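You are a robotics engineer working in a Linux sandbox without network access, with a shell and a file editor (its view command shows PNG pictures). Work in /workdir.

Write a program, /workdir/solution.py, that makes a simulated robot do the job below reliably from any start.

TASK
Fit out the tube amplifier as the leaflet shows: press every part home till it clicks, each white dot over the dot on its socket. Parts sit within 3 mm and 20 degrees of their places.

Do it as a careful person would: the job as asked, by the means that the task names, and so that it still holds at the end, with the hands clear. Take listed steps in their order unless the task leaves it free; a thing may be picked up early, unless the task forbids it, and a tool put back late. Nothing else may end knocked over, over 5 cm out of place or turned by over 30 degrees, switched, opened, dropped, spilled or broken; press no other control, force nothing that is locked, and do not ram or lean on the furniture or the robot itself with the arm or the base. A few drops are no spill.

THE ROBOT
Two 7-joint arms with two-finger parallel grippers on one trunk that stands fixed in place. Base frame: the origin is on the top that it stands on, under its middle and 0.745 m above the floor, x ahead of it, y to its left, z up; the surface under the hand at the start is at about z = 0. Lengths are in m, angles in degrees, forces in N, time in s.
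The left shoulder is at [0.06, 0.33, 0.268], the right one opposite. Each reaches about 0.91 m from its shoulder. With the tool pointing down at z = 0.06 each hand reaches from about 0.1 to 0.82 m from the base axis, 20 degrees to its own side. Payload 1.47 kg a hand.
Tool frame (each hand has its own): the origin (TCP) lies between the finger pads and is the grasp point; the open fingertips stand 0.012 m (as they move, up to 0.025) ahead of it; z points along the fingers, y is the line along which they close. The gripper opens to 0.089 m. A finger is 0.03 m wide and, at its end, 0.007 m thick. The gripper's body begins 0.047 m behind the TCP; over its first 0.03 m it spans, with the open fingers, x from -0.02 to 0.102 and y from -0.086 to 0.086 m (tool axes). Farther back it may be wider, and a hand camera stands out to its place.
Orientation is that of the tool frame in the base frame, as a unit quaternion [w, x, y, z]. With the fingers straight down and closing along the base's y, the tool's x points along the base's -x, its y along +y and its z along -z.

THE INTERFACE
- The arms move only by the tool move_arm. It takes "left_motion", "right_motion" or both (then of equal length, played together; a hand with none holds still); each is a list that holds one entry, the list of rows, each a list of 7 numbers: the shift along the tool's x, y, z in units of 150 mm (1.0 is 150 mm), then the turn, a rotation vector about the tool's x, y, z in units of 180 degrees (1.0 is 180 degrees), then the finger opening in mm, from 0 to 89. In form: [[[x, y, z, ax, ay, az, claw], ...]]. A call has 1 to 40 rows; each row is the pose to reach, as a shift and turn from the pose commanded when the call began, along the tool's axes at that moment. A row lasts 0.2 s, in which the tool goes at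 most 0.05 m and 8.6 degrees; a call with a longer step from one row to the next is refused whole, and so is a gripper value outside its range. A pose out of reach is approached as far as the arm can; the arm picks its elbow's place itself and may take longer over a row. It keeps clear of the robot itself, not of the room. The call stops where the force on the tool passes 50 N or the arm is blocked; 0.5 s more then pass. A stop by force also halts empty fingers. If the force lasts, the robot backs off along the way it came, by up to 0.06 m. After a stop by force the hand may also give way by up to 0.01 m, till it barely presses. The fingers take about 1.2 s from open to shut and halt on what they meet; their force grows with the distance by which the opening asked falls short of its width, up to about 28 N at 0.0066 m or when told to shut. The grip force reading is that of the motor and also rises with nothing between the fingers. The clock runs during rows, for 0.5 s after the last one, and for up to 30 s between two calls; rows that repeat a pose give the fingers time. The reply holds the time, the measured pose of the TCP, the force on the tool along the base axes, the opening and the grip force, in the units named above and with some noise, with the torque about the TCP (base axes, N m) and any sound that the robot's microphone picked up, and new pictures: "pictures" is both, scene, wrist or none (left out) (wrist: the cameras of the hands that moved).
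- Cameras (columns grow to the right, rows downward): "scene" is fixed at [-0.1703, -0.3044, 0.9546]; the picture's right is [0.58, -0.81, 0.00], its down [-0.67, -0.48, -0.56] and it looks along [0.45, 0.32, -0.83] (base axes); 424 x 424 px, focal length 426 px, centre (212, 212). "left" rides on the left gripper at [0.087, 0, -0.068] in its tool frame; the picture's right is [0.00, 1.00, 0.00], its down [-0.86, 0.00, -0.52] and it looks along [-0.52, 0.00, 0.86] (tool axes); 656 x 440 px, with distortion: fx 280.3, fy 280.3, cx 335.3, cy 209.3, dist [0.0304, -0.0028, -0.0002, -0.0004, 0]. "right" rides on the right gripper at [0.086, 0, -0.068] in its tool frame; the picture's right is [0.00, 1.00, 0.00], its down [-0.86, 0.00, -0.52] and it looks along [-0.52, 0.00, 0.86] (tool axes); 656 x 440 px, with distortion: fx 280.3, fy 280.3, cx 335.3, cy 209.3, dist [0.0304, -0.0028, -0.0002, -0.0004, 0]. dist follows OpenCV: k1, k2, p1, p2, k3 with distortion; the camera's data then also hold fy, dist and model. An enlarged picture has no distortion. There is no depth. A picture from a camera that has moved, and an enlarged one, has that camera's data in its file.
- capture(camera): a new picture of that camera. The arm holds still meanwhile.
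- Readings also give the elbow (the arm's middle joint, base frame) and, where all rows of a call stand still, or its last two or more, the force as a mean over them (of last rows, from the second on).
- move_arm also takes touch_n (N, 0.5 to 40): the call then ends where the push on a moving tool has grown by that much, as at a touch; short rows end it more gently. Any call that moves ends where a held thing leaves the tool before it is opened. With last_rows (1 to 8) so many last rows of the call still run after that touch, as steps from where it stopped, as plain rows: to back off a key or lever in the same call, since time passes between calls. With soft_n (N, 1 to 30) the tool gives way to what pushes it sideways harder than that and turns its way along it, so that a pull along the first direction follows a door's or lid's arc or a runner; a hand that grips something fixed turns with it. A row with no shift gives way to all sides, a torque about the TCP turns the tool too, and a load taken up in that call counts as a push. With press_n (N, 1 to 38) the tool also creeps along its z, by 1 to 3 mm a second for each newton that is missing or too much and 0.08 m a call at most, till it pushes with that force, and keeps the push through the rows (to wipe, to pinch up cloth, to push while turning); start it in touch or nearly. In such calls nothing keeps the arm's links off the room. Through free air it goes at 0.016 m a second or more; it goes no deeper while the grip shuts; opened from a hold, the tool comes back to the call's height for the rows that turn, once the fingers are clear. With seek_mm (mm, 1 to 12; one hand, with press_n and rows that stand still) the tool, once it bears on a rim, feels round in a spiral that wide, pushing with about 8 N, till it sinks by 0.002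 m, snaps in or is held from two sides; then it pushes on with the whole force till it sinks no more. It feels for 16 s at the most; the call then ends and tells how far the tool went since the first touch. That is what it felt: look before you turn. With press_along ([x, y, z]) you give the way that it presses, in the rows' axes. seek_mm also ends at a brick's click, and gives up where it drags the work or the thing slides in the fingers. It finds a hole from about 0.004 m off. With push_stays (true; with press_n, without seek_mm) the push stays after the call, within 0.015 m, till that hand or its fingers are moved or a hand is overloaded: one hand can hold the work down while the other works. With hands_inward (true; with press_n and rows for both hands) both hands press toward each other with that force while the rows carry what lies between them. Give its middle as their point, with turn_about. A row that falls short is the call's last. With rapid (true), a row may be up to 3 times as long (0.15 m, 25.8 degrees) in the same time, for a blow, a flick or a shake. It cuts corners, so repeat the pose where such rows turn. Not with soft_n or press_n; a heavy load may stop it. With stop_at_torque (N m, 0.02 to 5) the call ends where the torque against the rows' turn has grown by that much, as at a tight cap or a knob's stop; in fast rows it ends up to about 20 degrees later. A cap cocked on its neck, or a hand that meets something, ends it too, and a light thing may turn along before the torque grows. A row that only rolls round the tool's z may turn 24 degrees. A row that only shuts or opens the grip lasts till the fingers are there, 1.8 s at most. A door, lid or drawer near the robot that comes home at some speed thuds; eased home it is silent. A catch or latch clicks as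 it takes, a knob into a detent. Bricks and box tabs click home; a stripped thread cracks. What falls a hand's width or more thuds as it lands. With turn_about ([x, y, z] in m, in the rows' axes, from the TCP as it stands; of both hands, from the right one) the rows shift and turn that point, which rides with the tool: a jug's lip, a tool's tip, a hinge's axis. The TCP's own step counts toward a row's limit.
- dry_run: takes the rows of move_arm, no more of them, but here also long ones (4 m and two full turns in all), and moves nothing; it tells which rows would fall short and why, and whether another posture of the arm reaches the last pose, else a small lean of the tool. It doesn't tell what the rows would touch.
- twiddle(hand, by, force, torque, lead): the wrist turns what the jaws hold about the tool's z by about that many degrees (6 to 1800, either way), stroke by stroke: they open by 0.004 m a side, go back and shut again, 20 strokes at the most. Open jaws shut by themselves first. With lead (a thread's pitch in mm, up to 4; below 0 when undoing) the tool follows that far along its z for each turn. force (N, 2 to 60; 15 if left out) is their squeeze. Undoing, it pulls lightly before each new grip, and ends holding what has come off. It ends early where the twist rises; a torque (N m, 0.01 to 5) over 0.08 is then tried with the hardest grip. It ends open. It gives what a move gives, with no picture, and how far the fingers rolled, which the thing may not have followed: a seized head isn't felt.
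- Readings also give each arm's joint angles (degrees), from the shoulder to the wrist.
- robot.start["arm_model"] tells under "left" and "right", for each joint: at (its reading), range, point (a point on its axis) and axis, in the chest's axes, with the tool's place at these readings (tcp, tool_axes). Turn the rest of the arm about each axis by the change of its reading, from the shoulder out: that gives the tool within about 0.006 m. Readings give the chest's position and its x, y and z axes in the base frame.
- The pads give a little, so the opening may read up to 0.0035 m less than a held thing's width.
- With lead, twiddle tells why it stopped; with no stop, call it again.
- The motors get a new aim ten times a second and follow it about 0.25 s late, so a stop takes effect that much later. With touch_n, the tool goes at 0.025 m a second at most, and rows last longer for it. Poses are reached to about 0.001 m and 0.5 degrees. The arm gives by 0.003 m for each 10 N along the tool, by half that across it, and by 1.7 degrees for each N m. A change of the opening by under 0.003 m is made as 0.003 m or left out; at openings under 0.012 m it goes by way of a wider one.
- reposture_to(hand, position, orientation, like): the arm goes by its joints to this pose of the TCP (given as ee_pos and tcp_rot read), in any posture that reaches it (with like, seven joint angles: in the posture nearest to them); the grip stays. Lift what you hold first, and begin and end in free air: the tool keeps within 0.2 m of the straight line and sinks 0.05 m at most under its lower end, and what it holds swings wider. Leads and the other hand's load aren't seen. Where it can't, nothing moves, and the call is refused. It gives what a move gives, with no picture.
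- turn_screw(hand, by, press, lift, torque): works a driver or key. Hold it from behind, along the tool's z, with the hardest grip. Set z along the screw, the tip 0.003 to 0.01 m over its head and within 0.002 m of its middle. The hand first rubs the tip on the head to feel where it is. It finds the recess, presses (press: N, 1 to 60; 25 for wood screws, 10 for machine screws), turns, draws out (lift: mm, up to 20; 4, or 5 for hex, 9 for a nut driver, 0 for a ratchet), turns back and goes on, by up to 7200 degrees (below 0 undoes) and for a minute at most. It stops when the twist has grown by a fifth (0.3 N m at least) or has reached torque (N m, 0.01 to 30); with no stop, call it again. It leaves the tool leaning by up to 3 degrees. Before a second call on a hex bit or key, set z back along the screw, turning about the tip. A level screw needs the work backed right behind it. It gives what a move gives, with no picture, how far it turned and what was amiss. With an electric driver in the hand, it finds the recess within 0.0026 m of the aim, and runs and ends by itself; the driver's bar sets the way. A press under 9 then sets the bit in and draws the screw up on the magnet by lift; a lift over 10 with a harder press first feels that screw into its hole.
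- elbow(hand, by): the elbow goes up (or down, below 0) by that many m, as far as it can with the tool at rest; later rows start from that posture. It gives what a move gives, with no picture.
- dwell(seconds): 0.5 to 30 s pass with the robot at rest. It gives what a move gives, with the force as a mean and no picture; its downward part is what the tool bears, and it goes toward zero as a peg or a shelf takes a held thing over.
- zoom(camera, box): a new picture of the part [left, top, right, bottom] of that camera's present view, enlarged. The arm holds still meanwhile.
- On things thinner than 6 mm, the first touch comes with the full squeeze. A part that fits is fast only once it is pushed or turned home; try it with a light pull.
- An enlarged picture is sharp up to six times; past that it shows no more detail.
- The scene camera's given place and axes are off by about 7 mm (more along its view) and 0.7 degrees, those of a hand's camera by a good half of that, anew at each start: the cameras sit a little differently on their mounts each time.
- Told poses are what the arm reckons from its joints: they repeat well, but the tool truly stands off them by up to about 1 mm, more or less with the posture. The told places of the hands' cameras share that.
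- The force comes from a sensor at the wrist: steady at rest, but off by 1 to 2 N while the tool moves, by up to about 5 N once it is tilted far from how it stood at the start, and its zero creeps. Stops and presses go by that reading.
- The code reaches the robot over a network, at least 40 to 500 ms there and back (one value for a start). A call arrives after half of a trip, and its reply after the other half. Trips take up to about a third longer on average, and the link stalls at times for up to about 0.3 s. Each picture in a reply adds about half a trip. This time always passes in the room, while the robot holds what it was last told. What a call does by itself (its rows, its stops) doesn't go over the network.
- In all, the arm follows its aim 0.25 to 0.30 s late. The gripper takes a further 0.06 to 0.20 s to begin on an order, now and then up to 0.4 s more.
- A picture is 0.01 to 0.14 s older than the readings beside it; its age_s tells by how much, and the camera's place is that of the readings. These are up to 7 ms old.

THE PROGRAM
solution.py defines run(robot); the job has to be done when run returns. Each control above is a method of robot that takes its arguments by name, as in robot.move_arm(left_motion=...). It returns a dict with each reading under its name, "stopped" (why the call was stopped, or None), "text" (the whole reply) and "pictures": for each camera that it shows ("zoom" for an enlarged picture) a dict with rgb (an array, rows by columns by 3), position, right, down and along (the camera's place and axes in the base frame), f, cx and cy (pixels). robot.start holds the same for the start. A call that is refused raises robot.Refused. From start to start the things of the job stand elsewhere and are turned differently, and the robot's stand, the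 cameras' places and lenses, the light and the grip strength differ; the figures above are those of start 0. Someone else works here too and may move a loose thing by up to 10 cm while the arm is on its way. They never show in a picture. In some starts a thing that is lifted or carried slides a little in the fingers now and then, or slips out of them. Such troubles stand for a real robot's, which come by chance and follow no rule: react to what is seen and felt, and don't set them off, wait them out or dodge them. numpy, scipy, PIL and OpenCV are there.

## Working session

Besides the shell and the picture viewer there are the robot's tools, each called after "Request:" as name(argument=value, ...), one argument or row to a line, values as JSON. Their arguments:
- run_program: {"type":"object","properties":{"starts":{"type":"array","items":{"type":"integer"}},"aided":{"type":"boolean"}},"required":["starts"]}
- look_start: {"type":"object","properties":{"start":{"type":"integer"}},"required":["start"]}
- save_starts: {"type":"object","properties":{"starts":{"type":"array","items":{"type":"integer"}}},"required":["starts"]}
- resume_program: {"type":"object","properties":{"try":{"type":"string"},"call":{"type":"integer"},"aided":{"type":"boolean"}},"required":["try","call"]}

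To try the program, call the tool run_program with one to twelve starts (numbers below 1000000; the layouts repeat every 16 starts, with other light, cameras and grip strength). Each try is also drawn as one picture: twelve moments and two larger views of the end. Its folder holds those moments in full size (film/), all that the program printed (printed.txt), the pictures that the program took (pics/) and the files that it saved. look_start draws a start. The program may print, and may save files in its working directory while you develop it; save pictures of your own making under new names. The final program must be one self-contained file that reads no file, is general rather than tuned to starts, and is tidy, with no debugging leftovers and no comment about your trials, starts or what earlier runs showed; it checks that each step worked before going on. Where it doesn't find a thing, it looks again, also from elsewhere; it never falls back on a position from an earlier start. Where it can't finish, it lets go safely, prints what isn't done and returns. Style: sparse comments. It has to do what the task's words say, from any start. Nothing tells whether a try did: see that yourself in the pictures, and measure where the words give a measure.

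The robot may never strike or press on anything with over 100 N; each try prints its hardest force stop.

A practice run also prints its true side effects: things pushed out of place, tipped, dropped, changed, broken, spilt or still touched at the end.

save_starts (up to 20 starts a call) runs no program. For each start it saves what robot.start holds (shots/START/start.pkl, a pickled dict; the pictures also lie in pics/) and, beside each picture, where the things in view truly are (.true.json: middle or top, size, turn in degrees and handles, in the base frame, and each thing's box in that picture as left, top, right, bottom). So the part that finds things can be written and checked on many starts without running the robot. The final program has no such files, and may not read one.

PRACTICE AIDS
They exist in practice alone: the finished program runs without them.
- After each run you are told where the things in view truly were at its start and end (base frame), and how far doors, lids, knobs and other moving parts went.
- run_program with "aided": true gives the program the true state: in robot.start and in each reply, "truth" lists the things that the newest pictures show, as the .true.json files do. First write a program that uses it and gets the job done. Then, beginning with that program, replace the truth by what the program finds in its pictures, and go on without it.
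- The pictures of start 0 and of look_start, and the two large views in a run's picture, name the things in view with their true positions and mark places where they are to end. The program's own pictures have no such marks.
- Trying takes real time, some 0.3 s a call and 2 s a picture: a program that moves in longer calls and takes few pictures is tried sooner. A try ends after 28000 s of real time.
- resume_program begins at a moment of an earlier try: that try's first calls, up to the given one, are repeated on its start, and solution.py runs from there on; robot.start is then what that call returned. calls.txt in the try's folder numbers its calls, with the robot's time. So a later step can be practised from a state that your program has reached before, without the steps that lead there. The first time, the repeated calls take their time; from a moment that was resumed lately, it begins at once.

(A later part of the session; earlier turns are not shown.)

```bash
cd /workdir; cat src/c_shapes.py src/d_sight.py
```

```text
# ---------------------------------------------------------------- shapes

ROOM, BOARD, RACK, DECK, COIL, SHEET, SOCKET, FINGER = range(8)


def lathe(profile, sides=32):
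    around = np.linspace(0, 2 * np.pi, sides, endpoint=False)
    return np.array([[r * np.cos(a), r * np.sin(a), s] for s, r in profile for a in around])


class Turned:
    """A round body made of convex pieces, each a list of (height over the foot, radius) in mm."""

    def __init__(self, label, *pieces, at=(0, 0)):
        self.label, self.at = label, np.array([*at, 0.0])
        pieces = [np.array(piece, float) / 1000 for piece in pieces]
        self.meshes = [lathe(piece) + self.at for piece in pieces]
        self.profile = np.vstack(pieces)
        self.length, self.radius = self.profile.max(0)
        self.corners = self.at + list(itertools.product(*[(-self.radius, self.radius)] * 2, self.profile[[0, -1], 0]))

    def radius_at(self, s):
        return np.interp(s, *self.profile.T)

    def distance(self, points):
        s, r = points[..., 2], np.hypot(points[..., 0] - self.at[0], points[..., 1] - self.at[1])
        radial, axial = r - self.radius_at(s), np.maximum(self.profile[0, 0] - s, s - self.length)
        return np.hypot(np.maximum(radial, 0), np.maximum(axial, 0)) + np.minimum(np.maximum(radial, axial), 0)


class Box:
    def __init__(self, label, middle, half, R=np.eye(3)):
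        self.label, self.pose, self.half = label, Pose(np.array(middle, float), R), np.array(half, float)
        self.corners = self.pose.apply(np.array(list(itertools.product((-1, 1), repeat=3))) * self.half)
        self.meshes = [self.corners]

    def distance(self, points):
        d = np.abs(self.pose.local(points)) - self.half
        return np.linalg.norm(np.maximum(d, 0), axis=-1) + np.minimum(d.max(-1), 0)


class Hull:
    def __init__(self, corners):
        self.label, self.corners = ROOM, np.array(corners, float)
        self.planes = np.unique(ConvexHull(self.corners).equations.round(6), axis=0)

    def distance(self, points):
        return (points @ self.planes[:, :3].T + self.planes[:, 3]).max(-1)


class Kind(Turned):
    """A sort of part. Gripped from above, the fingertips come down to `reach`; from the side, to one of `waists`.
    Its foot starts down from the height `hover`, reaches its socket at `rim` and ends at `home`."""

    def __init__(self, label, name, *pieces, reach, hover=0.08, rim=0.0545, home=0.046, waists=(), dot=None):
        super().__init__(label, *pieces)
        self.name, self.reach, self.waists, self.dot = name, reach, waists, dot
        self.hover, self.rim, self.home = hover, rim, home
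        heights = np.linspace(0, self.length, 20)
        self.surface = lathe(zip(heights, self.radius_at(heights)), 16)


RECTIFIER = Kind(8, "rectifier tube", [(0, 9.3), (10, 9.3)], [(10, 15.5), (28, 15.5)],
                 [(28, 14), (60, 19), (65, 19.4), (70, 19), (89, 12.3)], [(89, 12.3), (100, 10.5), (106, 3.5)],
                 reach=0.057, waists=(0.024, 0.016, 0.034), dot=0.020)
POWER = Kind(9, "power tube", [(0, 9.3), (10, 9.3)], [(10, 15.5), (30, 15.5)],
             [(30, 14.2), (83, 14.2), (89, 11.7), (93, 7.2), (95, 2)],
             reach=0.060, waists=(0.024, 0.016, 0.032, 0.048), dot=0.020)
CAPACITOR = Kind(10, "capacitor", [(0, 9.3), (10, 9.3)], [(10, 15.5), (22, 16), (69.5, 16), (71, 14.5)],
                 reach=0.050, waists=(0.028, 0.020, 0.012, 0.036), dot=0.016)
SMALL = Kind(11, "small tube", [(0, 6.7), (8.5, 6.7)], [(8.5, 9.3), (10, 10.4), (45.5, 10.4), (53, 5.5), (57, 1)],
             reach=0.031, home=0.0485, waists=(0.012, 0.007, 0.017))
SHIELD = Kind(12, "shield", [(0, 14), (62, 14), (64, 12)], reach=0.040, hover=0.125, home=0.0455,
              waists=(0.020, 0.012, 0.004, 0.028))
KNOB = Kind(13, "knob", [(0, 12.3), (14, 12.3), (17, 10.5)], reach=0.003, rim=0.0585, home=0.0485)
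JEWEL = Kind(14, "pilot jewel", [(0, 9.5), (10, 9.5), (15, 7.3), (18, 4)], reach=0.003, rim=0.057, home=0.0485)
KINDS = [RECTIFIER, POWER, CAPACITOR, SMALL, SHIELD, KNOB, JEWEL]

OCTAL = [(x, 0.008) for x in (0, 0.056, -0.056, 0.108, -0.108)] + [(0.110, -0.044), (-0.110, -0.044)]
NOVAL = [(x, -0.040) for x in (0, 0.055, -0.055)]
SHAFTS = [(x, -0.082) for x in (0, 0.055, -0.055)]
LAMP = [(0.110, -0.085)]

CHASSIS = ([Box(DECK, [0, 0, 0.021], [0.135, 0.105, 0.021])]
           + [Turned(SOCKET, [(42, 17), (54, 17)], at=at) for at in OCTAL]
           + [Turned(SOCKET, [(42, 11.3), (54, 11.3)], at=at) for at in NOVAL]
           + [Turned(SOCKET, [(42, 6.4), (45, 6.4)], [(45, 3), (58, 3)], at=at) for at in SHAFTS]
           + [Turned(SOCKET, [(42, 9), (45, 9)], [(45, 5), (54, 5)], at=at) for at in LAMP]
           + [Box(COIL, [x, 0.072, 0.042 + high - 0.004 * bell], [wide - 0.007 * bell, 0.017 + 0.01 * bell, high - 0.004 * bell])
              for x, wide, high in ((-0.091, 0.031, 0.029), (0, 0.038, 0.038), (0.091, 0.031, 0.029)) for bell in (0, 1)])
PLANK = Box(BOARD, [0, 0, 0.005], [0.135, 0.14, 0.005])
TUBE_BOARD = [PLANK, Box(RACK, [0, 0.085, 0.016], [0.124, 0.023, 0.006]), Box(RACK, [0, 0, 0.016], [0.11, 0.023, 0.006])]
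SMALL_BOARD = [PLANK, Box(RACK, [0, 0.085, 0.016], [0.105, 0.018, 0.006])]
PEDESTAL = [Turned(ROOM, [(0, 63), (600, 63)])]
MAST = [Turned(ROOM, [(0, 45), (30, 45)]), Box(ROOM, [-0.054, 0, 0.08], [0.066, 0.03, 0.08]),
        Box(ROOM, [-0.058, 0, 0.35], [0.033, 0.025, 0.35])]
LEAN = turn(X, -28)
LEAFLET = [Box(SHEET, np.array([0, -0.0965, 0]) + LEAN @ [0, 0.001, 0.15], [0.21, 0.001, 0.15], LEAN)]
LEAFLET.append(Hull([*LEAFLET[0].corners, [-0.21, 0.0965, 0], [0.21, 0.0965, 0]]))
LEAFLET_FOOT = [Box(SHEET, [0, -0.0765, 0], [0.215, 0.02, 0.002])]


def fingertip(opening):
    """How far the fingertips stand ahead of the TCP; they swing on links."""
    return np.sqrt(0.055 ** 2 - (opening / 2 - 0.009) ** 2) - 0.030


def gripper(opening):
    """Eight-cornered pieces in the tool frame: three for each finger, then body, wrist, plug and camera."""
    def link(half, *corners):
        return np.array([[x, y, z] for x in (-half, half) for y, z in corners])

    def block(*faces):
        return np.array([[x, y, z] for z, back, front, half in faces for x in (back, front) for y in (-half, half)])

    h, t = opening / 2, fingertip(opening)
    finger = [link(0.015, (h, t), (h + 0.007, t), (h, t - 0.036), (h + 0.011, t - 0.036)),
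              link(0.014, (h + 0.001, t - 0.036), (h + 0.012, t - 0.036), (h + 0.004, t - 0.052), (h + 0.034, t - 0.056)),
              link(0.012, (h + 0.004, t - 0.052), (h + 0.038, t - 0.056), (0.014, -0.076), (h / 2 + 0.046, -0.098))]
    return finger + [piece * [1, -1, 1] for piece in finger] + [
        block((-0.047, -0.022, 0.022, 0.036), (-0.1, -0.037, 0.037, 0.052)),
        block((-0.1, -0.037, 0.037, 0.052), (-0.27, -0.048, 0.048, 0.048)),
        block((-0.08, -0.056, -0.03, 0.014), (-0.12, -0.056, -0.03, 0.014)),
        block((-0.056, 0.06, 0.102, 0.023), (-0.105, 0.06, 0.102, 0.023))]


def along(foot, axis):
    axis = unit(axis)
    return Pose(np.asarray(foot, float), frame(axis, X if abs(axis[0]) < 0.8 else Y))


def outline(meshes, pose, view, spacing=3.0):
    """Points on the silhouette of a union of convex meshes, in its own frame, with outward picture normals."""
    hulls = []
    for mesh in meshes:
        pixels = view.project(pose.apply(mesh))
        order = cv2.convexHull(pixels.astype(np.float32), clockwise=False, returnPoints=False).ravel()
        hulls.append((mesh[order], pixels[order]))
    points, normals = [], []
    for i, (corners, pixels) in enumerate(hulls):
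        edges = np.roll(pixels, -1, 0) - pixels
        lengths = np.linalg.norm(edges, axis=1) + 1e-9
        ends = np.cumsum(lengths)
        marks = np.arange(spacing / 2, ends[-1], max(spacing, ends[-1] / 150))
        k = np.searchsorted(ends, marks)
        t = 1 - (ends[k] - marks) / lengths[k]
        at = pixels[k] + t[:, None] * edges[k]
        free = view.inside(at, 2)
        for j, (_, other) in enumerate(hulls):
            if j != i:
                side = np.roll(other, -1, 0) - other
                side = side / (np.linalg.norm(side, axis=1, keepdims=True) + 1e-9)
                d = at[:, None] - other
                free &= (d[..., 0] * side[:, 1] - d[..., 1] * side[:, 0]).max(1) > 1.0
        points.append((corners[k] + t[:, None] * (np.roll(corners, -1, 0) - corners)[k])[free])
        normals.append((edges[k, ::-1] * [1, -1] / lengths[k, None])[free])
    return np.vstack(points), np.vstack(normals)


def sample(image, pixels):
    flat = pixels.reshape(-1, 2).astype(np.float32)
    pad = -len(flat) % 256
    grid = np.vstack([flat, np.zeros((pad + 256, 2), np.float32)]).reshape(-1, 256, 2)
    values = cv2.remap(image, grid, None, cv2.INTER_LINEAR, borderMode=cv2.BORDER_REPLICATE)
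    return values.reshape((-1,) + image.shape[2:])[:len(flat)].reshape(pixels.shape[:-1] + image.shape[2:])


# ---------------------------------------------------------------- sight

class Net:
    """A small U-Net. For every second pixel it gives the odds of each label, the way to the middle of the part
    that shows there, and how far up that part it is (-1 at the foot, 1 at the top)."""

    def __init__(self):
        data, self.layers = lzma.decompress(base64.b85decode("".join(WEIGHTS.split()))), []
        while data:
            taps, fed, made = data[:3]
            numbers = np.frombuffer(data, np.float32, 1 + made, 3)
            weights = np.frombuffer(data, np.int8, taps * fed * made, 3 + numbers.nbytes)
            self.layers.append((weights.reshape(taps, fed, made).astype(np.float32) * numbers[0], numbers[1:]))
            data = data[3 + numbers.nbytes + weights.nbytes:]

    @staticmethod
    def convolve(x, layer):
        (weights, bias), (high, wide, deep) = layer, x.shape
        if len(weights) == 1:
            return (x.reshape(-1, deep) @ weights[0] + bias).reshape(high, wide, -1)
        flat = np.pad(x, ((1, 2), (1, 1), (0, 0))).reshape(-1, deep)
        y = np.tile(bias, (high * (wide + 2), 1))
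        for first in range(0, len(y), 512):
            block = y[first:first + 512]
            for tap, w in enumerate(weights):
                at = first + tap // 3 * (wide + 2) + tap % 3
                block += flat[at:at + len(block)] @ w
        return y.reshape(high, wide + 2, -1)[:, :wide]

    def __call__(self, rgb):
        high, wide = rgb.shape[:2]
        x = np.pad(np.sqrt(rgb.astype(np.float32)) / 4 - np.float32(2.6),
                   ((0, -high % 32), (0, -wide % 32), (0, 0)), "reflect")
        layers, skips = iter(self.layers), []
        for depth in (1, 1, 2, 1, 1):
            h, w = x.shape[0] // 2, x.shape[1] // 2
            x = x.reshape(h, 2, w, 2, -1).transpose(0, 2, 1, 3, 4).reshape(h, w, -1)
            x = np.maximum(self.convolve(x, next(layers)), 0)
            for _ in range(depth):
                x = np.maximum(x + self.convolve(x, next(layers)), 0)
            skips.append(x)
        for skip in skips[-2::-1]:
            x = np.maximum(skip + self.convolve(x, next(layers)).repeat(2, 0).repeat(2, 1), 0)
            x = np.maximum(x + self.convolve(x, next(layers)), 0)
        out = self.convolve(x, next(layers))[:high // 2, :wide // 2]
        odds = np.exp(np.maximum(out[..., :-3] - out[..., :-3].max(-1, keepdims=True), -30))
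        return odds / odds.sum(-1, keepdims=True), 16 * out[..., -3:-1], np.clip(out[..., -1], -1, 1)


@dataclass(eq=False)
class Spot:
    """A part as it shows in one picture."""
    view: View
    odds: np.ndarray
    middle: np.ndarray
    worth: float


@functools.lru_cache(None)
def network():
    return Net()


def study(view):
    """Label the picture and gather the pixels that point to the same middle into spots."""
    odds, ways, heights = network()(view.rgb)
    view.odds, view.spots = np.round(255 * np.dstack([odds, heights / 2 + 0.5])).astype(np.uint8), []
    rows, columns = np.nonzero(odds[..., FINGER + 1:].sum(-1) > 0.6)
    pixels = 2 * np.c_[columns, rows] + 0.5
    middles = np.clip(pixels + ways[rows, columns], 0, view.size - 1)
    cells, votes = tuple((middles[:, ::-1] // 2).astype(int).T), np.zeros(odds.shape[:2], np.float32)
    np.add.at(votes, cells, 1)
    groups = cv2.connectedComponents(np.uint8(cv2.GaussianBlur(votes, (0, 0), 1.5) > 0.9))[1][cells]
    for group in np.unique(groups[groups > 0]):
        mine = groups == group
        worth = min(1.0, mine.sum() / 50) * (1 if view.inside(pixels[mine], 3).all() else 0.4)
        view.spots.append(Spot(view, odds[rows[mine], columns[mine], FINGER + 1:].mean(0), middles[mine].mean(0), worth))
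    return view


def odds_at(view, pixels):
    return sample(view.odds, (pixels - 0.5) / 2) / np.float32(255)


@dataclass(eq=False)
class Thing:
    """Shapes at a pose. Fixtures only slide and turn on the table; a part may lie any way."""
    shapes: list
    pose: Pose
    keyed: bool = False  # its x is known to point at its dot
    pinched: bool = False  # it sits between the pads, about as the pose in the tool frame says
    matched: int = 0
    seen: int = 0

    @property
    def kind(self):
        return self.shapes[0] if isinstance(self.shapes[0], Kind) else None

    @property
    def middle(self):
        return self.pose.apply(Z * self.kind.length / 2) if self.kind else self.pose.p

    @property
    def ends(self):
        return self.pose.apply([[0, 0, 0], [0, 0, self.kind.length]])

    @property
    def support(self):
        return self.matched / (self.seen + 1)

    @property
    def merit(self):
        return self.matched * self.support ** 2

    @property
    def tilt(self):
        return angle(self.pose.axis, Z)

    def distance(self, points):
        return np.min([shape.distance(self.pose.local(points)) for shape in self.shapes], 0)

    def freedom(self):
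        """The shifts and turns about its middle that a fit may make, each scaled by how far it may be off."""
        if not self.kind:
            return np.eye(6)[:, [0, 1, 5]] * [0.005, 0.005, 0.03]
        if not self.pinched:
            return block_diag(0.005 * np.eye(3), 0.25 * self.pose.R[:, :2])
        turns = np.array([unit(cross(self.pose.axis, Y)) * 0.012, Y * 0.018])
        shifts = [self.pose.axis * 0.003, Y * 0.0002, turns[0] * 0.035]
        return np.block([[np.array(shifts), np.zeros((3, 3))], [np.cross(turns, self.middle - Z * 0.012), turns]]).T

    def nudge(self, twist):
        R, middle = rodrigues(twist[3:]), self.middle
        self.pose = Pose(middle + twist[:3] + R @ (self.pose.p - middle), R @ self.pose.R)


def meeting(origins, directions):
    """The point nearest to all the given rays."""
    across = np.array([np.eye(3) - np.outer(unit(d), unit(d)) for d in directions])
    return np.linalg.solve(across.sum(0) + 1e-9 * np.eye(3), np.einsum("nij,nj->i", across, origins))


def find_parts(views):
    """Parts that show in at least two of the pictures."""
    spots = [spot for view in views for spot in view.spots]
    if not spots:
        return []
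    eyes = np.array([spot.view.pose.p for spot in spots])
    rays = np.array([unit(spot.view.rays(spot.middle)) for spot in spots])
    odds = np.array([spot.odds for spot in spots])
    owner = np.array([views.index(spot.view) for spot in spots])
    worth = np.array([spot.worth for spot in spots])
    alike, guesses = odds @ odds.T > 0.15, []
    for i, j in zip(*np.nonzero(np.triu(alike) & (owner[:, None] != owner) & (rays @ rays.T < 0.99))):
        point = meeting(eyes[[i, j]], rays[[i, j]])
        miss = np.linalg.norm(np.cross(point - eyes, rays), axis=1)
        if max(miss[i], miss[j]) < 0.01 and -0.005 < point[2] < 0.125:
            guesses.append(worth * (alike[i] & alike[j]) * np.clip(1 - (miss / 0.016) ** 2, 0, None))
    parts, guesses = [], np.array(guesses).reshape(-1, len(spots))
    while len(guesses) and guesses.sum(1).max() > 0.8:
        votes = guesses[guesses.sum(1).argmax()].copy()
        guesses[:, votes > 0] = 0
        group = [max(np.nonzero(owner == k)[0], key=votes.__getitem__) for k in set(owner[votes > 0])]
        if len(group) > 1:
            parts.append(part_from([spots[i] for i in group], votes[group]))
    return parts


def likeness(kind, middles, axes, views):
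    """How well a part at each of these places would explain the pictures; 1 for a perfect side view."""
    heights = np.linspace(0.05, 0.95, 10) * kind.length
    radii, total = kind.radius_at(heights), 0.0
    for view in views:
        toward = view.pose.p - middles
        facing = np.sum(toward * axes, 1, keepdims=True) / np.linalg.norm(toward, axis=-1, keepdims=True)
        aside = np.cross(axes, toward + 1e-6)
        aside /= np.linalg.norm(aside, axis=1, keepdims=True)
        front = np.cross(aside, axes)
        flank = [(s, r * (np.sqrt(1 - k * k) * front + k * aside)) for s, r in zip(heights, radii) for k in (-0.7, 0, 0.7)]
        end = np.where(facing > 0, kind.length, 0), np.where(facing > 0, radii[-1], radii[0])
        face = [(end[0], 0.6 * end[1] * way) for way in (front, -front, aside, -aside)]
        up = np.array([s / kind.length + 0 * facing for s, _ in flank + face])
        pixels = view.project(middles + (up - 0.5) * kind.length * axes + np.array([out for _, out in flank + face]))
        area = np.array([np.sqrt(np.abs(1 - facing[:, 0] ** 2)) / 30] * 30
                        + [np.abs(facing[:, 0]) * kind.radius * 0.4 / kind.length] * 4)
        odds = odds_at(view, pixels)
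        match = odds[..., FINGER + 1:-1].sum(-1) * 0.3 + odds[..., kind.label] * 0.7
        score = match * (1 - np.abs(odds[..., -1] - up[..., 0])) - odds[..., :DECK].sum(-1)
        total = total + np.sum(score * area * view.inside(pixels), 0)
    return total / len(views)


def part_from(spots, weights):
    """The kind and lie of part that best explains the spots."""
    views = [spots[i].view for i in np.argsort(-weights)[:5]]
    middle = meeting([spot.view.pose.p for spot in spots], [spot.view.rays(spot.middle) for spot in spots])
    kind = KINDS[int(np.argmax(weights @ [spot.odds for spot in spots]))]
    rise = np.linspace(-1, 1, 500)
    axes = np.array([np.sqrt(1 - z * z) * level(137.508 * i) + z * Z for i, z in enumerate(rise)])
    axis = axes[likeness(kind, middle + 0 * axes, axes, views).argmax()]
    middles = middle + np.outer(np.linspace(-0.3, 0.3, 13) * kind.length, axis)
    middle = middles[likeness(kind, middles, axis + 0 * middles, views).argmax()]
    return Thing([kind], along(middle - axis * kind.length / 2, axis))


def sense(part, views):
    """How much better the part explains the pictures than it would the other way round."""
    this, other = likeness(part.kind, np.array([part.middle] * 2), np.outer([1, -1], part.pose.axis), views)
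    return (this - other) * len(views)


def edges(thing, view, reach):
    """Outline points, their picture normals, how far off the labels change there, and how many points find no edge."""
    found, missed = [], 0
    steps = np.arange(-reach, reach + 0.5)
    for shape in thing.shapes:
        corners = view.pose.local(thing.pose.apply(shape.corners))
        if shape.label in (ROOM, COIL) or corners[:, 2].min() < 0.02:
            continue
        pixels = view.centre + view.f * corners[:, :2] / corners[:, 2:]
        if np.any(pixels.max(0) < 0) or np.any(pixels.min(0) > view.size):
            continue
        points, normals = outline(shape.meshes, thing.pose, view)
        points = thing.pose.apply(points)
        odds = odds_at(view, view.project(points)[:, None] + steps[:, None] * normals[:, None])
        own, ground = odds[..., shape.label], odds[..., :FINGER if thing.kind else min(shape.label, COIL)].sum(-1)
        lead, plain = own - ground, own + ground > 0.6
        crossing = (lead[:, :-1] > 0) & (lead[:, 1:] <= 0) & plain[:, :-1] & plain[:, 1:]
        offs = np.where(crossing, steps[:-1] + lead[:, :-1] / np.maximum(-np.diff(lead), 1e-6), np.inf)
        off = offs[np.arange(len(offs)), np.abs(offs).argmin(1)]
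        missed += np.sum(plain.all(1) & (np.abs(off) > 2.5))
        found.append(np.c_[points, normals, off][np.isfinite(off)])
    found = np.vstack(found + [np.zeros((0, 6))])
    return found[:, :3], found[:, 3:5], found[:, 5], missed


def fit(things, views, reaches=(8, 5, 3, 3), slack=None):
    """Move the things till their outlines lie on the labels' edges.

    With slack (shift, turn) each hand's camera may also move on its mount; those moves are returned."""
    hands = sorted({view.hand for view in views}) if slack else []
    trims, loose = {hand: Pose() for hand in hands}, np.repeat(slack or (0, 0), 3)
    starts = np.cumsum([0] + [thing.freedom().shape[1] for thing in things] + [6] * len(hands))
    moved = np.zeros(starts[-1])
    for reach in reaches:
        H, g = np.eye(len(moved)), -moved
        for k, thing in enumerate(things):
            thing.matched = thing.seen = 0
            for view in views:
                points, normals, off, missed = edges(thing, view, reach)
                thing.matched += np.sum(np.abs(off) <= 2.5)
                thing.seen += np.sum(np.abs(off) <= 2.5) + missed
                c = view.pose.local(points)
                slope = view.f / c[:, 2:] * np.c_[normals, -np.sum(normals * c[:, :2], 1) / c[:, 2]]
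                pull = slope @ view.pose.R.T
                J = np.c_[pull, np.cross(points - thing.middle, pull)] @ thing.freedom()
                at = np.arange(starts[k], starts[k + 1])
                if slack:
                    J = np.c_[J, -np.c_[slope, np.cross(c, slope)] * loose]
                    at = np.r_[at, starts[len(things) + hands.index(view.hand)] + np.arange(6)]
                weight = (0.5 if thing.kind else 0.2) / (1 + (off / (0.4 * reach)) ** 2)
                H[np.ix_(at, at)] += J.T @ (weight[:, None] * J)
                g[at] += J.T @ (weight * off)
        step = np.linalg.solve(H, g)
        moved += step
        steps = np.split(step, starts[1:-1])
        for thing, mine in zip(things, steps):
            thing.nudge(thing.freedom() @ mine)
        for hand, mine in zip(hands, steps[len(things):]):
            change = Pose(mine[:3] * loose[:3], rodrigues(mine[3:] * loose[3:]))
            trims[hand] = trims[hand] @ change
            for view in views:
                view.pose = view.pose @ change if view.hand == hand else view.pose
    return trims


def locate(shapes, views, yaws, taken=()):
    """The pose at which a plan of the shapes best matches the labels, laid out on the table."""
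    cell = 0.005
    grid = np.stack(np.meshgrid(np.arange(0, 0.8, cell), np.arange(-0.75, 0.85, cell), [0.0]), -1)[:, :, 0]
    free = np.ones(grid.shape[:2], bool)
    for thing in taken:
        free &= thing.shapes[0].distance(thing.pose.local(grid + Z * 0.005)) > 0
    labels = sorted({shape.label for shape in shapes} - {ROOM})
    maps = []
    for label in labels:
        height = np.median([shape.corners[:, 2].max() for shape in shapes if shape.label == label])
        total, count = np.zeros((2,) + grid.shape[:2], np.float32)
        for view in views:
            pixels = view.project(grid + Z * height)
            seen = view.inside(pixels) & free
            odds = odds_at(view, pixels[seen])
            total[seen] += odds[:, label]
            count[seen] += odds[:, :FINGER].sum(1)
        maps.append(total / (count + 0.3))
    best = -np.inf, None
    for yaw in yaws:
        R, plan = turn(Z, yaw), np.zeros((97, 97), np.uint8)
        for shape in shapes:
            hull = cv2.convexHull((((np.vstack(shape.meshes) @ R.T)[:, :2] / cell + 48) * 16).astype(np.int32))
            cv2.fillConvexPoly(plan, hull, shape.label, shift=4)
        around = cv2.dilate(plan, np.ones((9, 9), np.uint8)) > 0
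        score = sum(cv2.filter2D(odds, -1, np.float32((plan == label) - 0.5 * (around & (plan != label))),
                                 borderType=cv2.BORDER_CONSTANT) for label, odds in zip(labels, maps))
        _, most, _, (column, row) = cv2.minMaxLoc(score)
        if most > best[0]:
            best = most, Pose(grid[row, column], R)
    return best[1]


def best_of(things, views):
    fit(things, views, (14, 8, 5))
    return max(things, key=lambda thing: thing.merit)


def refind(held, views):
    """The part as it now sits in the fingers: much as it was taken, unless it has plainly swung or slid."""
    slides = [np.array([x, 0, z]) for x, z in itertools.product(np.arange(-0.024, 0.025, 0.004), repeat=2)]
    swung = [Pose(R=turn(Y, degrees)) @ held.pose for degrees in range(-60, 61, 6)]
    poses = [pose.shifted(slide) for pose in swung for slide in slides]
    feet, axes = np.array([(pose.p, pose.axis) for pose in poses]).swapaxes(0, 1)
    best = likeness(held.kind, feet + axes * held.kind.length / 2, axes, views).argmax()
    stayed, slid = replace(held, pinched=True), replace(held, pose=poses[best], pinched=False)
    fit([slid], views, (10, 8))
    slid.pinched = True
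    for guess in stayed, slid:
        fit([guess], [copy.copy(view) for view in views], (8, 5, 3, 3), slack=(0.0006, 0.0015))
    return slid if slid.merit > 1.4 * stayed.merit + 10 else stayed


def find_fixtures(views):
    """The chassis, the two boards and the leaflet."""
    found = [Thing(CHASSIS, locate(CHASSIS, views, range(0, 360, 5)))]
    for _ in range(2):
        plank = locate([PLANK], views, range(0, 90, 5), found)
        found.append(best_of([Thing(board, plank.rolled(90 * quarter))
                              for board in (TUBE_BOARD, SMALL_BOARD) for quarter in range(4)], views))
    foot = locate(LEAFLET_FOOT, views, range(-130, -49, 4))
    found.append(best_of([Thing(LEAFLET, foot @ Pose(X * shift)) for shift in np.arange(-0.2, 0.21, 0.025)], views))
    return found


def find_dot(part, views):
    """The turn about the part's axis at which its white dot lies, and how clearly it shows.

    Glare keeps its place in the picture while the part rolls, so the dot has to show in every picture that faces it."""
    kind, bearings = part.kind, np.arange(0, 360, 3)
    outward = np.array([level(bearing) for bearing in bearings])
    heights = kind.dot + np.arange(-0.008, 0.0081, 0.001)
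    surface = part.pose.apply(np.array([kind.radius_at(kind.dot) * outward + Z * s for s in heights]))
    marks = []
    for view in views:
        toward = view.pose.p - surface[8]
        facing = np.sum(outward @ part.pose.R.T * toward, 1) / np.linalg.norm(toward, axis=1)
        white = sample(view.rgb, view.project(surface)).min(-1).astype(np.float32)
        white = cv2.blur(np.hstack([white] * 3), (7, 3))[:, len(bearings):-len(bearings)]
        around = np.maximum(np.roll(white, 8, 1), np.roll(white, -8, 1))
        marks.append(np.where(facing > 0.35, (white - around)[5:12].max(0), np.nan))
    score = np.nan_to_num(np.fmin.reduce(marks))
    weights = np.clip(score - 0.5 * score.max(), 0, None) * (np.abs(wrap(bearings - bearings[score.argmax()])) < 20)
    rival = score[np.abs(wrap(bearings - bearings[score.argmax()])) > 25].max()
    return heading(weights @ outward), score.max() - max(rival, 0)


def settle(part, views):
    """Turn the part end for end if that suits the pictures better, and fit it finely."""
    if sense(part, views) < 0:
        part.pose = along(part.ends[1], -part.pose.axis)
    fit([part], views, (5, 3, 3))
```

```bash
cd /workdir; cat src/e_grips.py src/f_bench.py
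```

```text
# ---------------------------------------------------------------- grips

CROWN, WAIST, SHIFT = "crown", "waist", "shift"


@functools.lru_cache(None)
def skin(millimetres):
    """Points all over the gripper at that opening, closest on the fingertips."""
    points = []
    for piece in gripper(min(millimetres / 1000, OPEN)):
        corners, spacing = piece.reshape(2, 2, 2, 3), 0.005 if piece[:, 2].max() > 0 else 0.011
        counts = [2 + int(np.linalg.norm(np.diff(corners, axis=k), axis=-1).max() / spacing) for k in range(3)]
        grid = np.einsum("ia,jb,kc,abcd->ijkd", *[np.linspace([1, 0], [0, 1], n) for n in counts], corners)
        outer = np.ones(counts, bool)
        outer[1:-1, 1:-1, 1:-1] = False
        points.append(grid[outer])
    return np.vstack(points)


def body(opening, held=None):
    """Points on the gripper and on what it holds, in the tool frame."""
    points = skin(round(1000 * opening))
    return points if held is None else np.vstack([points, held.pose.apply(held.kind.surface)])


def gripper_at(tool, opening):
    return Thing([Hull(piece) for piece in gripper(opening)], tool)


class Clutter:
    """Things to keep clear of, with the table under them."""

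    def __init__(self, things, table=0.0):
        self.table = table
        self.shapes = [(thing.pose, shape) for thing in things for shape in thing.shapes]
        corners = [pose.apply(shape.corners) for pose, shape in self.shapes]
        self.low, self.high = (np.reshape([end(c, 0) for c in corners], (-1, 3)) for end in (np.min, np.max))

    def distances(self, points, enough):
        least = np.minimum(points[:, 2] - self.table, enough)
        low, high = self.low - enough, self.high + enough
        for i in np.nonzero(np.all((low < points.max(0)) & (high > points.min(0)), 1))[0]:
            near = np.nonzero(np.all((points > low[i]) & (points < high[i]), 1))[0]
            pose, shape = self.shapes[i]
            least[near] = np.minimum(least[near], shape.distance(pose.local(points[near])))
        return least

    def clearance(self, points, poses, enough=0.01):
        least = enough
        for pose in poses:
            least = min(least, self.distances(pose.apply(points), enough).min())
            if least < 0:
                break
        return least


def tightness(clearance, wanted=0.004):
    return np.inf if clearance < 0.0008 else 4 * max(0.0, 1 - clearance / wanted) ** 2


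def cheapest(options, surcharge, limit=np.inf):
    """Of (cost, option) pairs, the one that is cheapest with its surcharge, which is only reckoned where it matters."""
    best, choice = limit, None
    for rank, (cost, option) in enumerate(sorted(options, key=lambda pair: pair[0])):
        if cost >= best or (choice and rank > 1000):
            break
        total = cost + surcharge(option)
        if total < best:
            best, choice = total, option
    return best, choice


@dataclass
class Grip:
    """A tool pose in the part's frame. CROWN serves to press it home, WAIST to hand it over, SHIFT to lay it elsewhere."""
    cost: float
    use: str
    tool: Pose
    width: float
    opening: float

    def approach(self, part):
        tool = part @ self.tool
        return [tool.advanced(-back) for back in (0.003, 0.01, 0.02, 0.035, 0.06)]


def with_openings(cost, use, tool, width):
    return [Grip(cost + extra, use, tool, width, width + play)
            for play, extra in ((0.016, 0), (0.01, 0.3), (0.006, 1.2)) if width + play <= OPEN]


def crown_grips(kind, yaws):
    for (short, cost), yaw in itertools.product(((0, 0), (0.003, 0.7)), yaws):
        tip = kind.reach + short
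        width = 2 * kind.radius_at(np.linspace(tip, tip + 0.036, 19)).max()
        yield from with_openings(cost, CROWN, Pose(Z * (tip + fingertip(width)), pointing_down(yaw)), width)


def ranked(choices):
    return {choice: 0.2 * rank for rank, choice in enumerate(choices)}


def side_grips(kind, use, waists, pitches, rolls):
    """Grips across the part, from its +x side. Pitches lean the hand toward its top, rolls round it; all carry costs."""
    heights = np.arange(0.0005, kind.length, 0.001)
    radii = kind.radius_at(heights)
    bites = {0.009: 0, 0.006: 0.05, 0.004: 0.25, 0.0028: 0.7, 0.001: 0.9, -0.001: 1.1}
    for waist, pitch, bite in itertools.product(waists, pitches, bites):
        cos, sin = level(pitch)[:2]
        across, deep = cos * (heights - waist), bite + sin * (heights - waist)
        padded = (np.abs(across) < 0.015) & (deep > 0.002)
        width = 2 * radii[padded].max(initial=0)
        hold = np.sum(np.minimum(deep / 0.005, 1)[padded & (radii > width / 2 - 0.0015)])
        if hold < 3:
            continue
        cost = waists[waist] + pitches[pitch] + bites[bite] + 6 / hold + 2 * (width < 1.5 * kind.radius)
        for roll, flip in itertools.product(rolls, (1, -1)):
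            R = frame(-cos * level(roll) - sin * Z, flip * (sin * level(roll) - cos * Z))
            tool = Pose(Z * waist, R).advanced(bite - fingertip(width))
            yield from with_openings(cost + rolls[roll] + 0.6 * (use == WAIST and flip < 0), use, tool, width)


def end_grips(kind):
    """Grips from end to end, for a part with no room at its sides."""
    for roll, aside, bite, flip in itertools.product((0, 15, -15, 30, -30), (0, 0.005, -0.005, 0.009, -0.009),
                                                     (0.008, 0.005), (1, -1)):
        R = frame(-level(roll), flip * level(roll + 90))
        tool = Pose(Z * kind.length / 2 + aside * R[:, 0], R).advanced(bite - fingertip(kind.length))
        yield from with_openings(3 + 0.02 * abs(roll) + 60 * abs(aside) + 0.004 / bite, SHIFT, tool, kind.length)


@functools.lru_cache(None)
def grips_for(kind):
    """All ways to take up a part whose +x side faces up, with the corners of the fingertips and each approach."""
    def leans(cost, *angles):
        return {sign * lean: cost * lean for lean in angles for sign in (1, -1)}

    grips = list(crown_grips(kind, range(0, 360, 15)))
    if not kind.waists:
        pitches = {pitch: 3 + np.clip(30 - pitch, 0, 30) / 10 for pitch in (-45, -25, 0, 12, 22, 30, 40, 60, 75, 90)}
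        rolls = leans(0.001, 0, 12, 25, 45, 68, 90, 112, 135, 158, 180)
        grips += side_grips(kind, SHIFT, dict.fromkeys((0.004, 0.008, 0.012), 0), pitches, rolls)
    else:
        grips += side_grips(kind, WAIST, ranked(kind.waists), leans(0.015, 0, 12, 25), leans(0.02, 0, 7, 15, 25, 38))
        waists = {waist: 3 + 15 * abs(waist - kind.length / 2) for waist in np.linspace(-0.006, kind.length + 0.002, 8)}
        grips += side_grips(kind, SHIFT, waists, leans(0.015, 0, 20, 40), leans(0.02, 0, 10, 22))
        grips += end_grips(kind)
    corners = np.array(list(itertools.product(np.linspace(-0.015, 0.015, 4), (-0.007, -1e-6, 1e-6, 0.007))))
    tips = np.array([g.tool.apply(np.c_[corners + np.sign(corners) * [0, g.opening / 2], [fingertip(g.width)] * 16])
                     for g in grips])
    return grips, tips, np.array([grip.tool.axis for grip in grips])


def grips_beside(kind, use, giver, width):
    """Grips that stay clear of the hand that holds the part; giver is that hand's pose in the part's frame."""
    other = Clutter([gripper_at(giver, width), gripper_at(giver, width + 0.016)], table=-1)
    for quarter in range(4):
        yaw = heading(giver.R[:, 1]) + 90 * quarter
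        grips = crown_grips(kind, [yaw]) if use == CROWN else side_grips(kind, WAIST, ranked(kind.waists), {0: 0}, {yaw: 0})
        cost, grip = cheapest([(g.cost, g) for g in grips],
                              lambda g: tightness(other.clearance(body(g.opening), g.approach(Pose())), 0.007))
        if grip:
            yield cost + 0.5 * (quarter % 2), grip


def best_grip(part, others, reach, limit):
    """The grip with the best hold that has room, can be handed on and is in reach. Turns the part's x upward."""
    part.pose = part.pose.rolled(heading(part.pose.R[2]))
    grips, tips, ways = grips_for(part.kind)
    clutter, handovers = Clutter(others), {}
    ways = ways @ part.pose.R.T
    steep = np.nonzero(ways[:, 2] < -0.68)[0]
    tips, ways = part.pose.apply(tips[steep]), ways[steep]
    under, beside = (clutter.distances((tips - back * ways[:, None]).reshape(-1, 3), 0.005).reshape(-1, 16).min(1)
                     for back in (0, 0.003))
    options = [(grips[i].cost + tightness(room) / 2 + 0.7 * (1 + way[2]) + 0.2 * (gap < 0.002), grips[i])
               for i, gap, room, way in zip(steep, under, beside, ways) if gap > 0.0002]

    def surcharge(grip):
        cost = reach(grip)
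        if cost < np.inf:
            cost += tightness(clutter.clearance(body(grip.opening), grip.approach(part.pose), 0.005)) / 2
        if cost < np.inf and grip.use == WAIST:
            key = tuple(np.round([grip.tool.p[2], *grip.tool.R[2]], 3))
            if key not in handovers:
                handovers[key] = min([c for c, _ in grips_beside(part.kind, CROWN, grip.tool, grip.width)] + [np.inf])
            cost += handovers[key]
        return cost

    return cheapest(options, surcharge, limit)


# ---------------------------------------------------------------- the bench

@dataclass(eq=False)
class Seat:
    kind: Kind
    at: tuple
    filled: bool = False
    clicked: bool = False
    tries: int = 0


class Bench:
    """What is known of the table and the things on it."""

    def __init__(self, hands):
        self.stand = [Thing(PEDESTAL, Pose(hand.base)) for hand in hands] + [Thing(MAST, Pose())]
        self.fixtures, self.loose = [], []
        order = ((RECTIFIER, OCTAL[:1]), (POWER, OCTAL[1:5]), (CAPACITOR, OCTAL[5:]), (SMALL, NOVAL), (SHIELD, NOVAL),
                 (KNOB, SHAFTS), (JEWEL, LAMP))
        self.seats = [Seat(kind, at) for kind, places in order for at in places]

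    @property
    def chassis(self):
        return self.fixtures[0]

    def home(self, seat):
        """The pose of a part that is pressed home; its x, the side of the dot, faces the front."""
        return self.chassis.pose @ Pose(np.array([*seat.at, seat.kind.home]), frame(Z, -Y))

    def fitted(self):
        return [Thing([seat.kind], self.home(seat)) for seat in self.seats if seat.filled]

    def things(self):
        return self.stand + self.fixtures + self.fitted() + self.loose

    def vacant(self, kind):
        """The empty seats for that kind; a shield's only once its tube is in."""
        waiting = [seat.at for seat in self.seats if kind is SHIELD and seat.kind is SMALL and not seat.filled]
        return [seat for seat in self.seats if seat.kind is kind and not seat.filled and seat.at not in waiting]

    def parts_in(self, views):
        """The loose parts that the pictures bear out."""
        fitted, parts = self.fitted(), []
        found = [part for part in find_parts(views)
                 if not any(other.distance(part.middle) < 0.004 for other in fitted)]
        fit(found, views, (10, 8, 5))
        for part in found:
            settle(part, views)
            self.rest(part)
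        for part in sorted(found, key=lambda part: -part.matched * part.support):
            if (part.support > 0.5 and part.matched > 25 and -0.014 < self.gap_under(part) < 0.03
                    and all(other.distance(part.middle) > 0.003 for other in parts + fitted)):
                parts.append(part)
        return parts

    def gap_under(self, part):
        return Clutter(self.stand + self.fixtures + self.fitted()).distances(part.pose.apply(part.kind.surface), 0.04).min()

    def rest(self, part):
        """A part that seems about upright, or about to touch down, is so, for it could not rest otherwise."""
        if part.tilt < (10 if part.kind.waists else 20):
            part.nudge(np.r_[0, 0, 0, swing(part.pose.axis, Z)])
        gaps = [self.gap_under(replace(part, pose=part.pose.shifted(Z * up))) for up in (0, 0.006, 0.008)]
        if abs(gaps[0]) < 0.006 and gaps[2] - gaps[1] > 0.0015:
            part.pose = part.pose.shifted(Z * (0.006 - gaps[1]))

    def update(self, views, spot):
        """Take in close pictures of a spot: parts that came, went or moved."""
        fresh = self.parts_in(views)
        for old in list(self.loose):
            twin = next((part for part in fresh if old.distance(part.middle) < 0.003), None)
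            near = np.linalg.norm((old.middle - spot)[:2])
            if twin and near > 0.15 and twin.kind is old.kind:
                fresh.remove(twin)
            elif twin or near < 0.01 or likeness(old.kind, old.middle[None], old.pose.axis[None], views)[0] < -0.3:
                self.loose.remove(old)
        self.loose += fresh

    def floors(self):
        """A test for footprints: the height of the table or board under one that is level and bare, else None."""
        clutter = Clutter(self.things(), table=-1)
        corners = np.vstack([thing.pose.apply(thing.shapes[0].corners) for thing in self.fixtures])
        surely_table = ConvexHull(corners[corners[:, 2] < 0.02, :2]).equations

        def floor(points):
            for height in (2 * PLANK.half[2], 0.0):
                above, below = (clutter.distances(points * [1, 1, 0] + Z * (height + d), 0.01) for d in (0.009, -0.002))
                borne = below.max() < 0 if height else np.max(points[:, :2] @ surely_table[:, :2].T + surely_table[:, 2]) < 0
                if borne and above.min() > 0.008:
                    return height
            return None

        return floor
```

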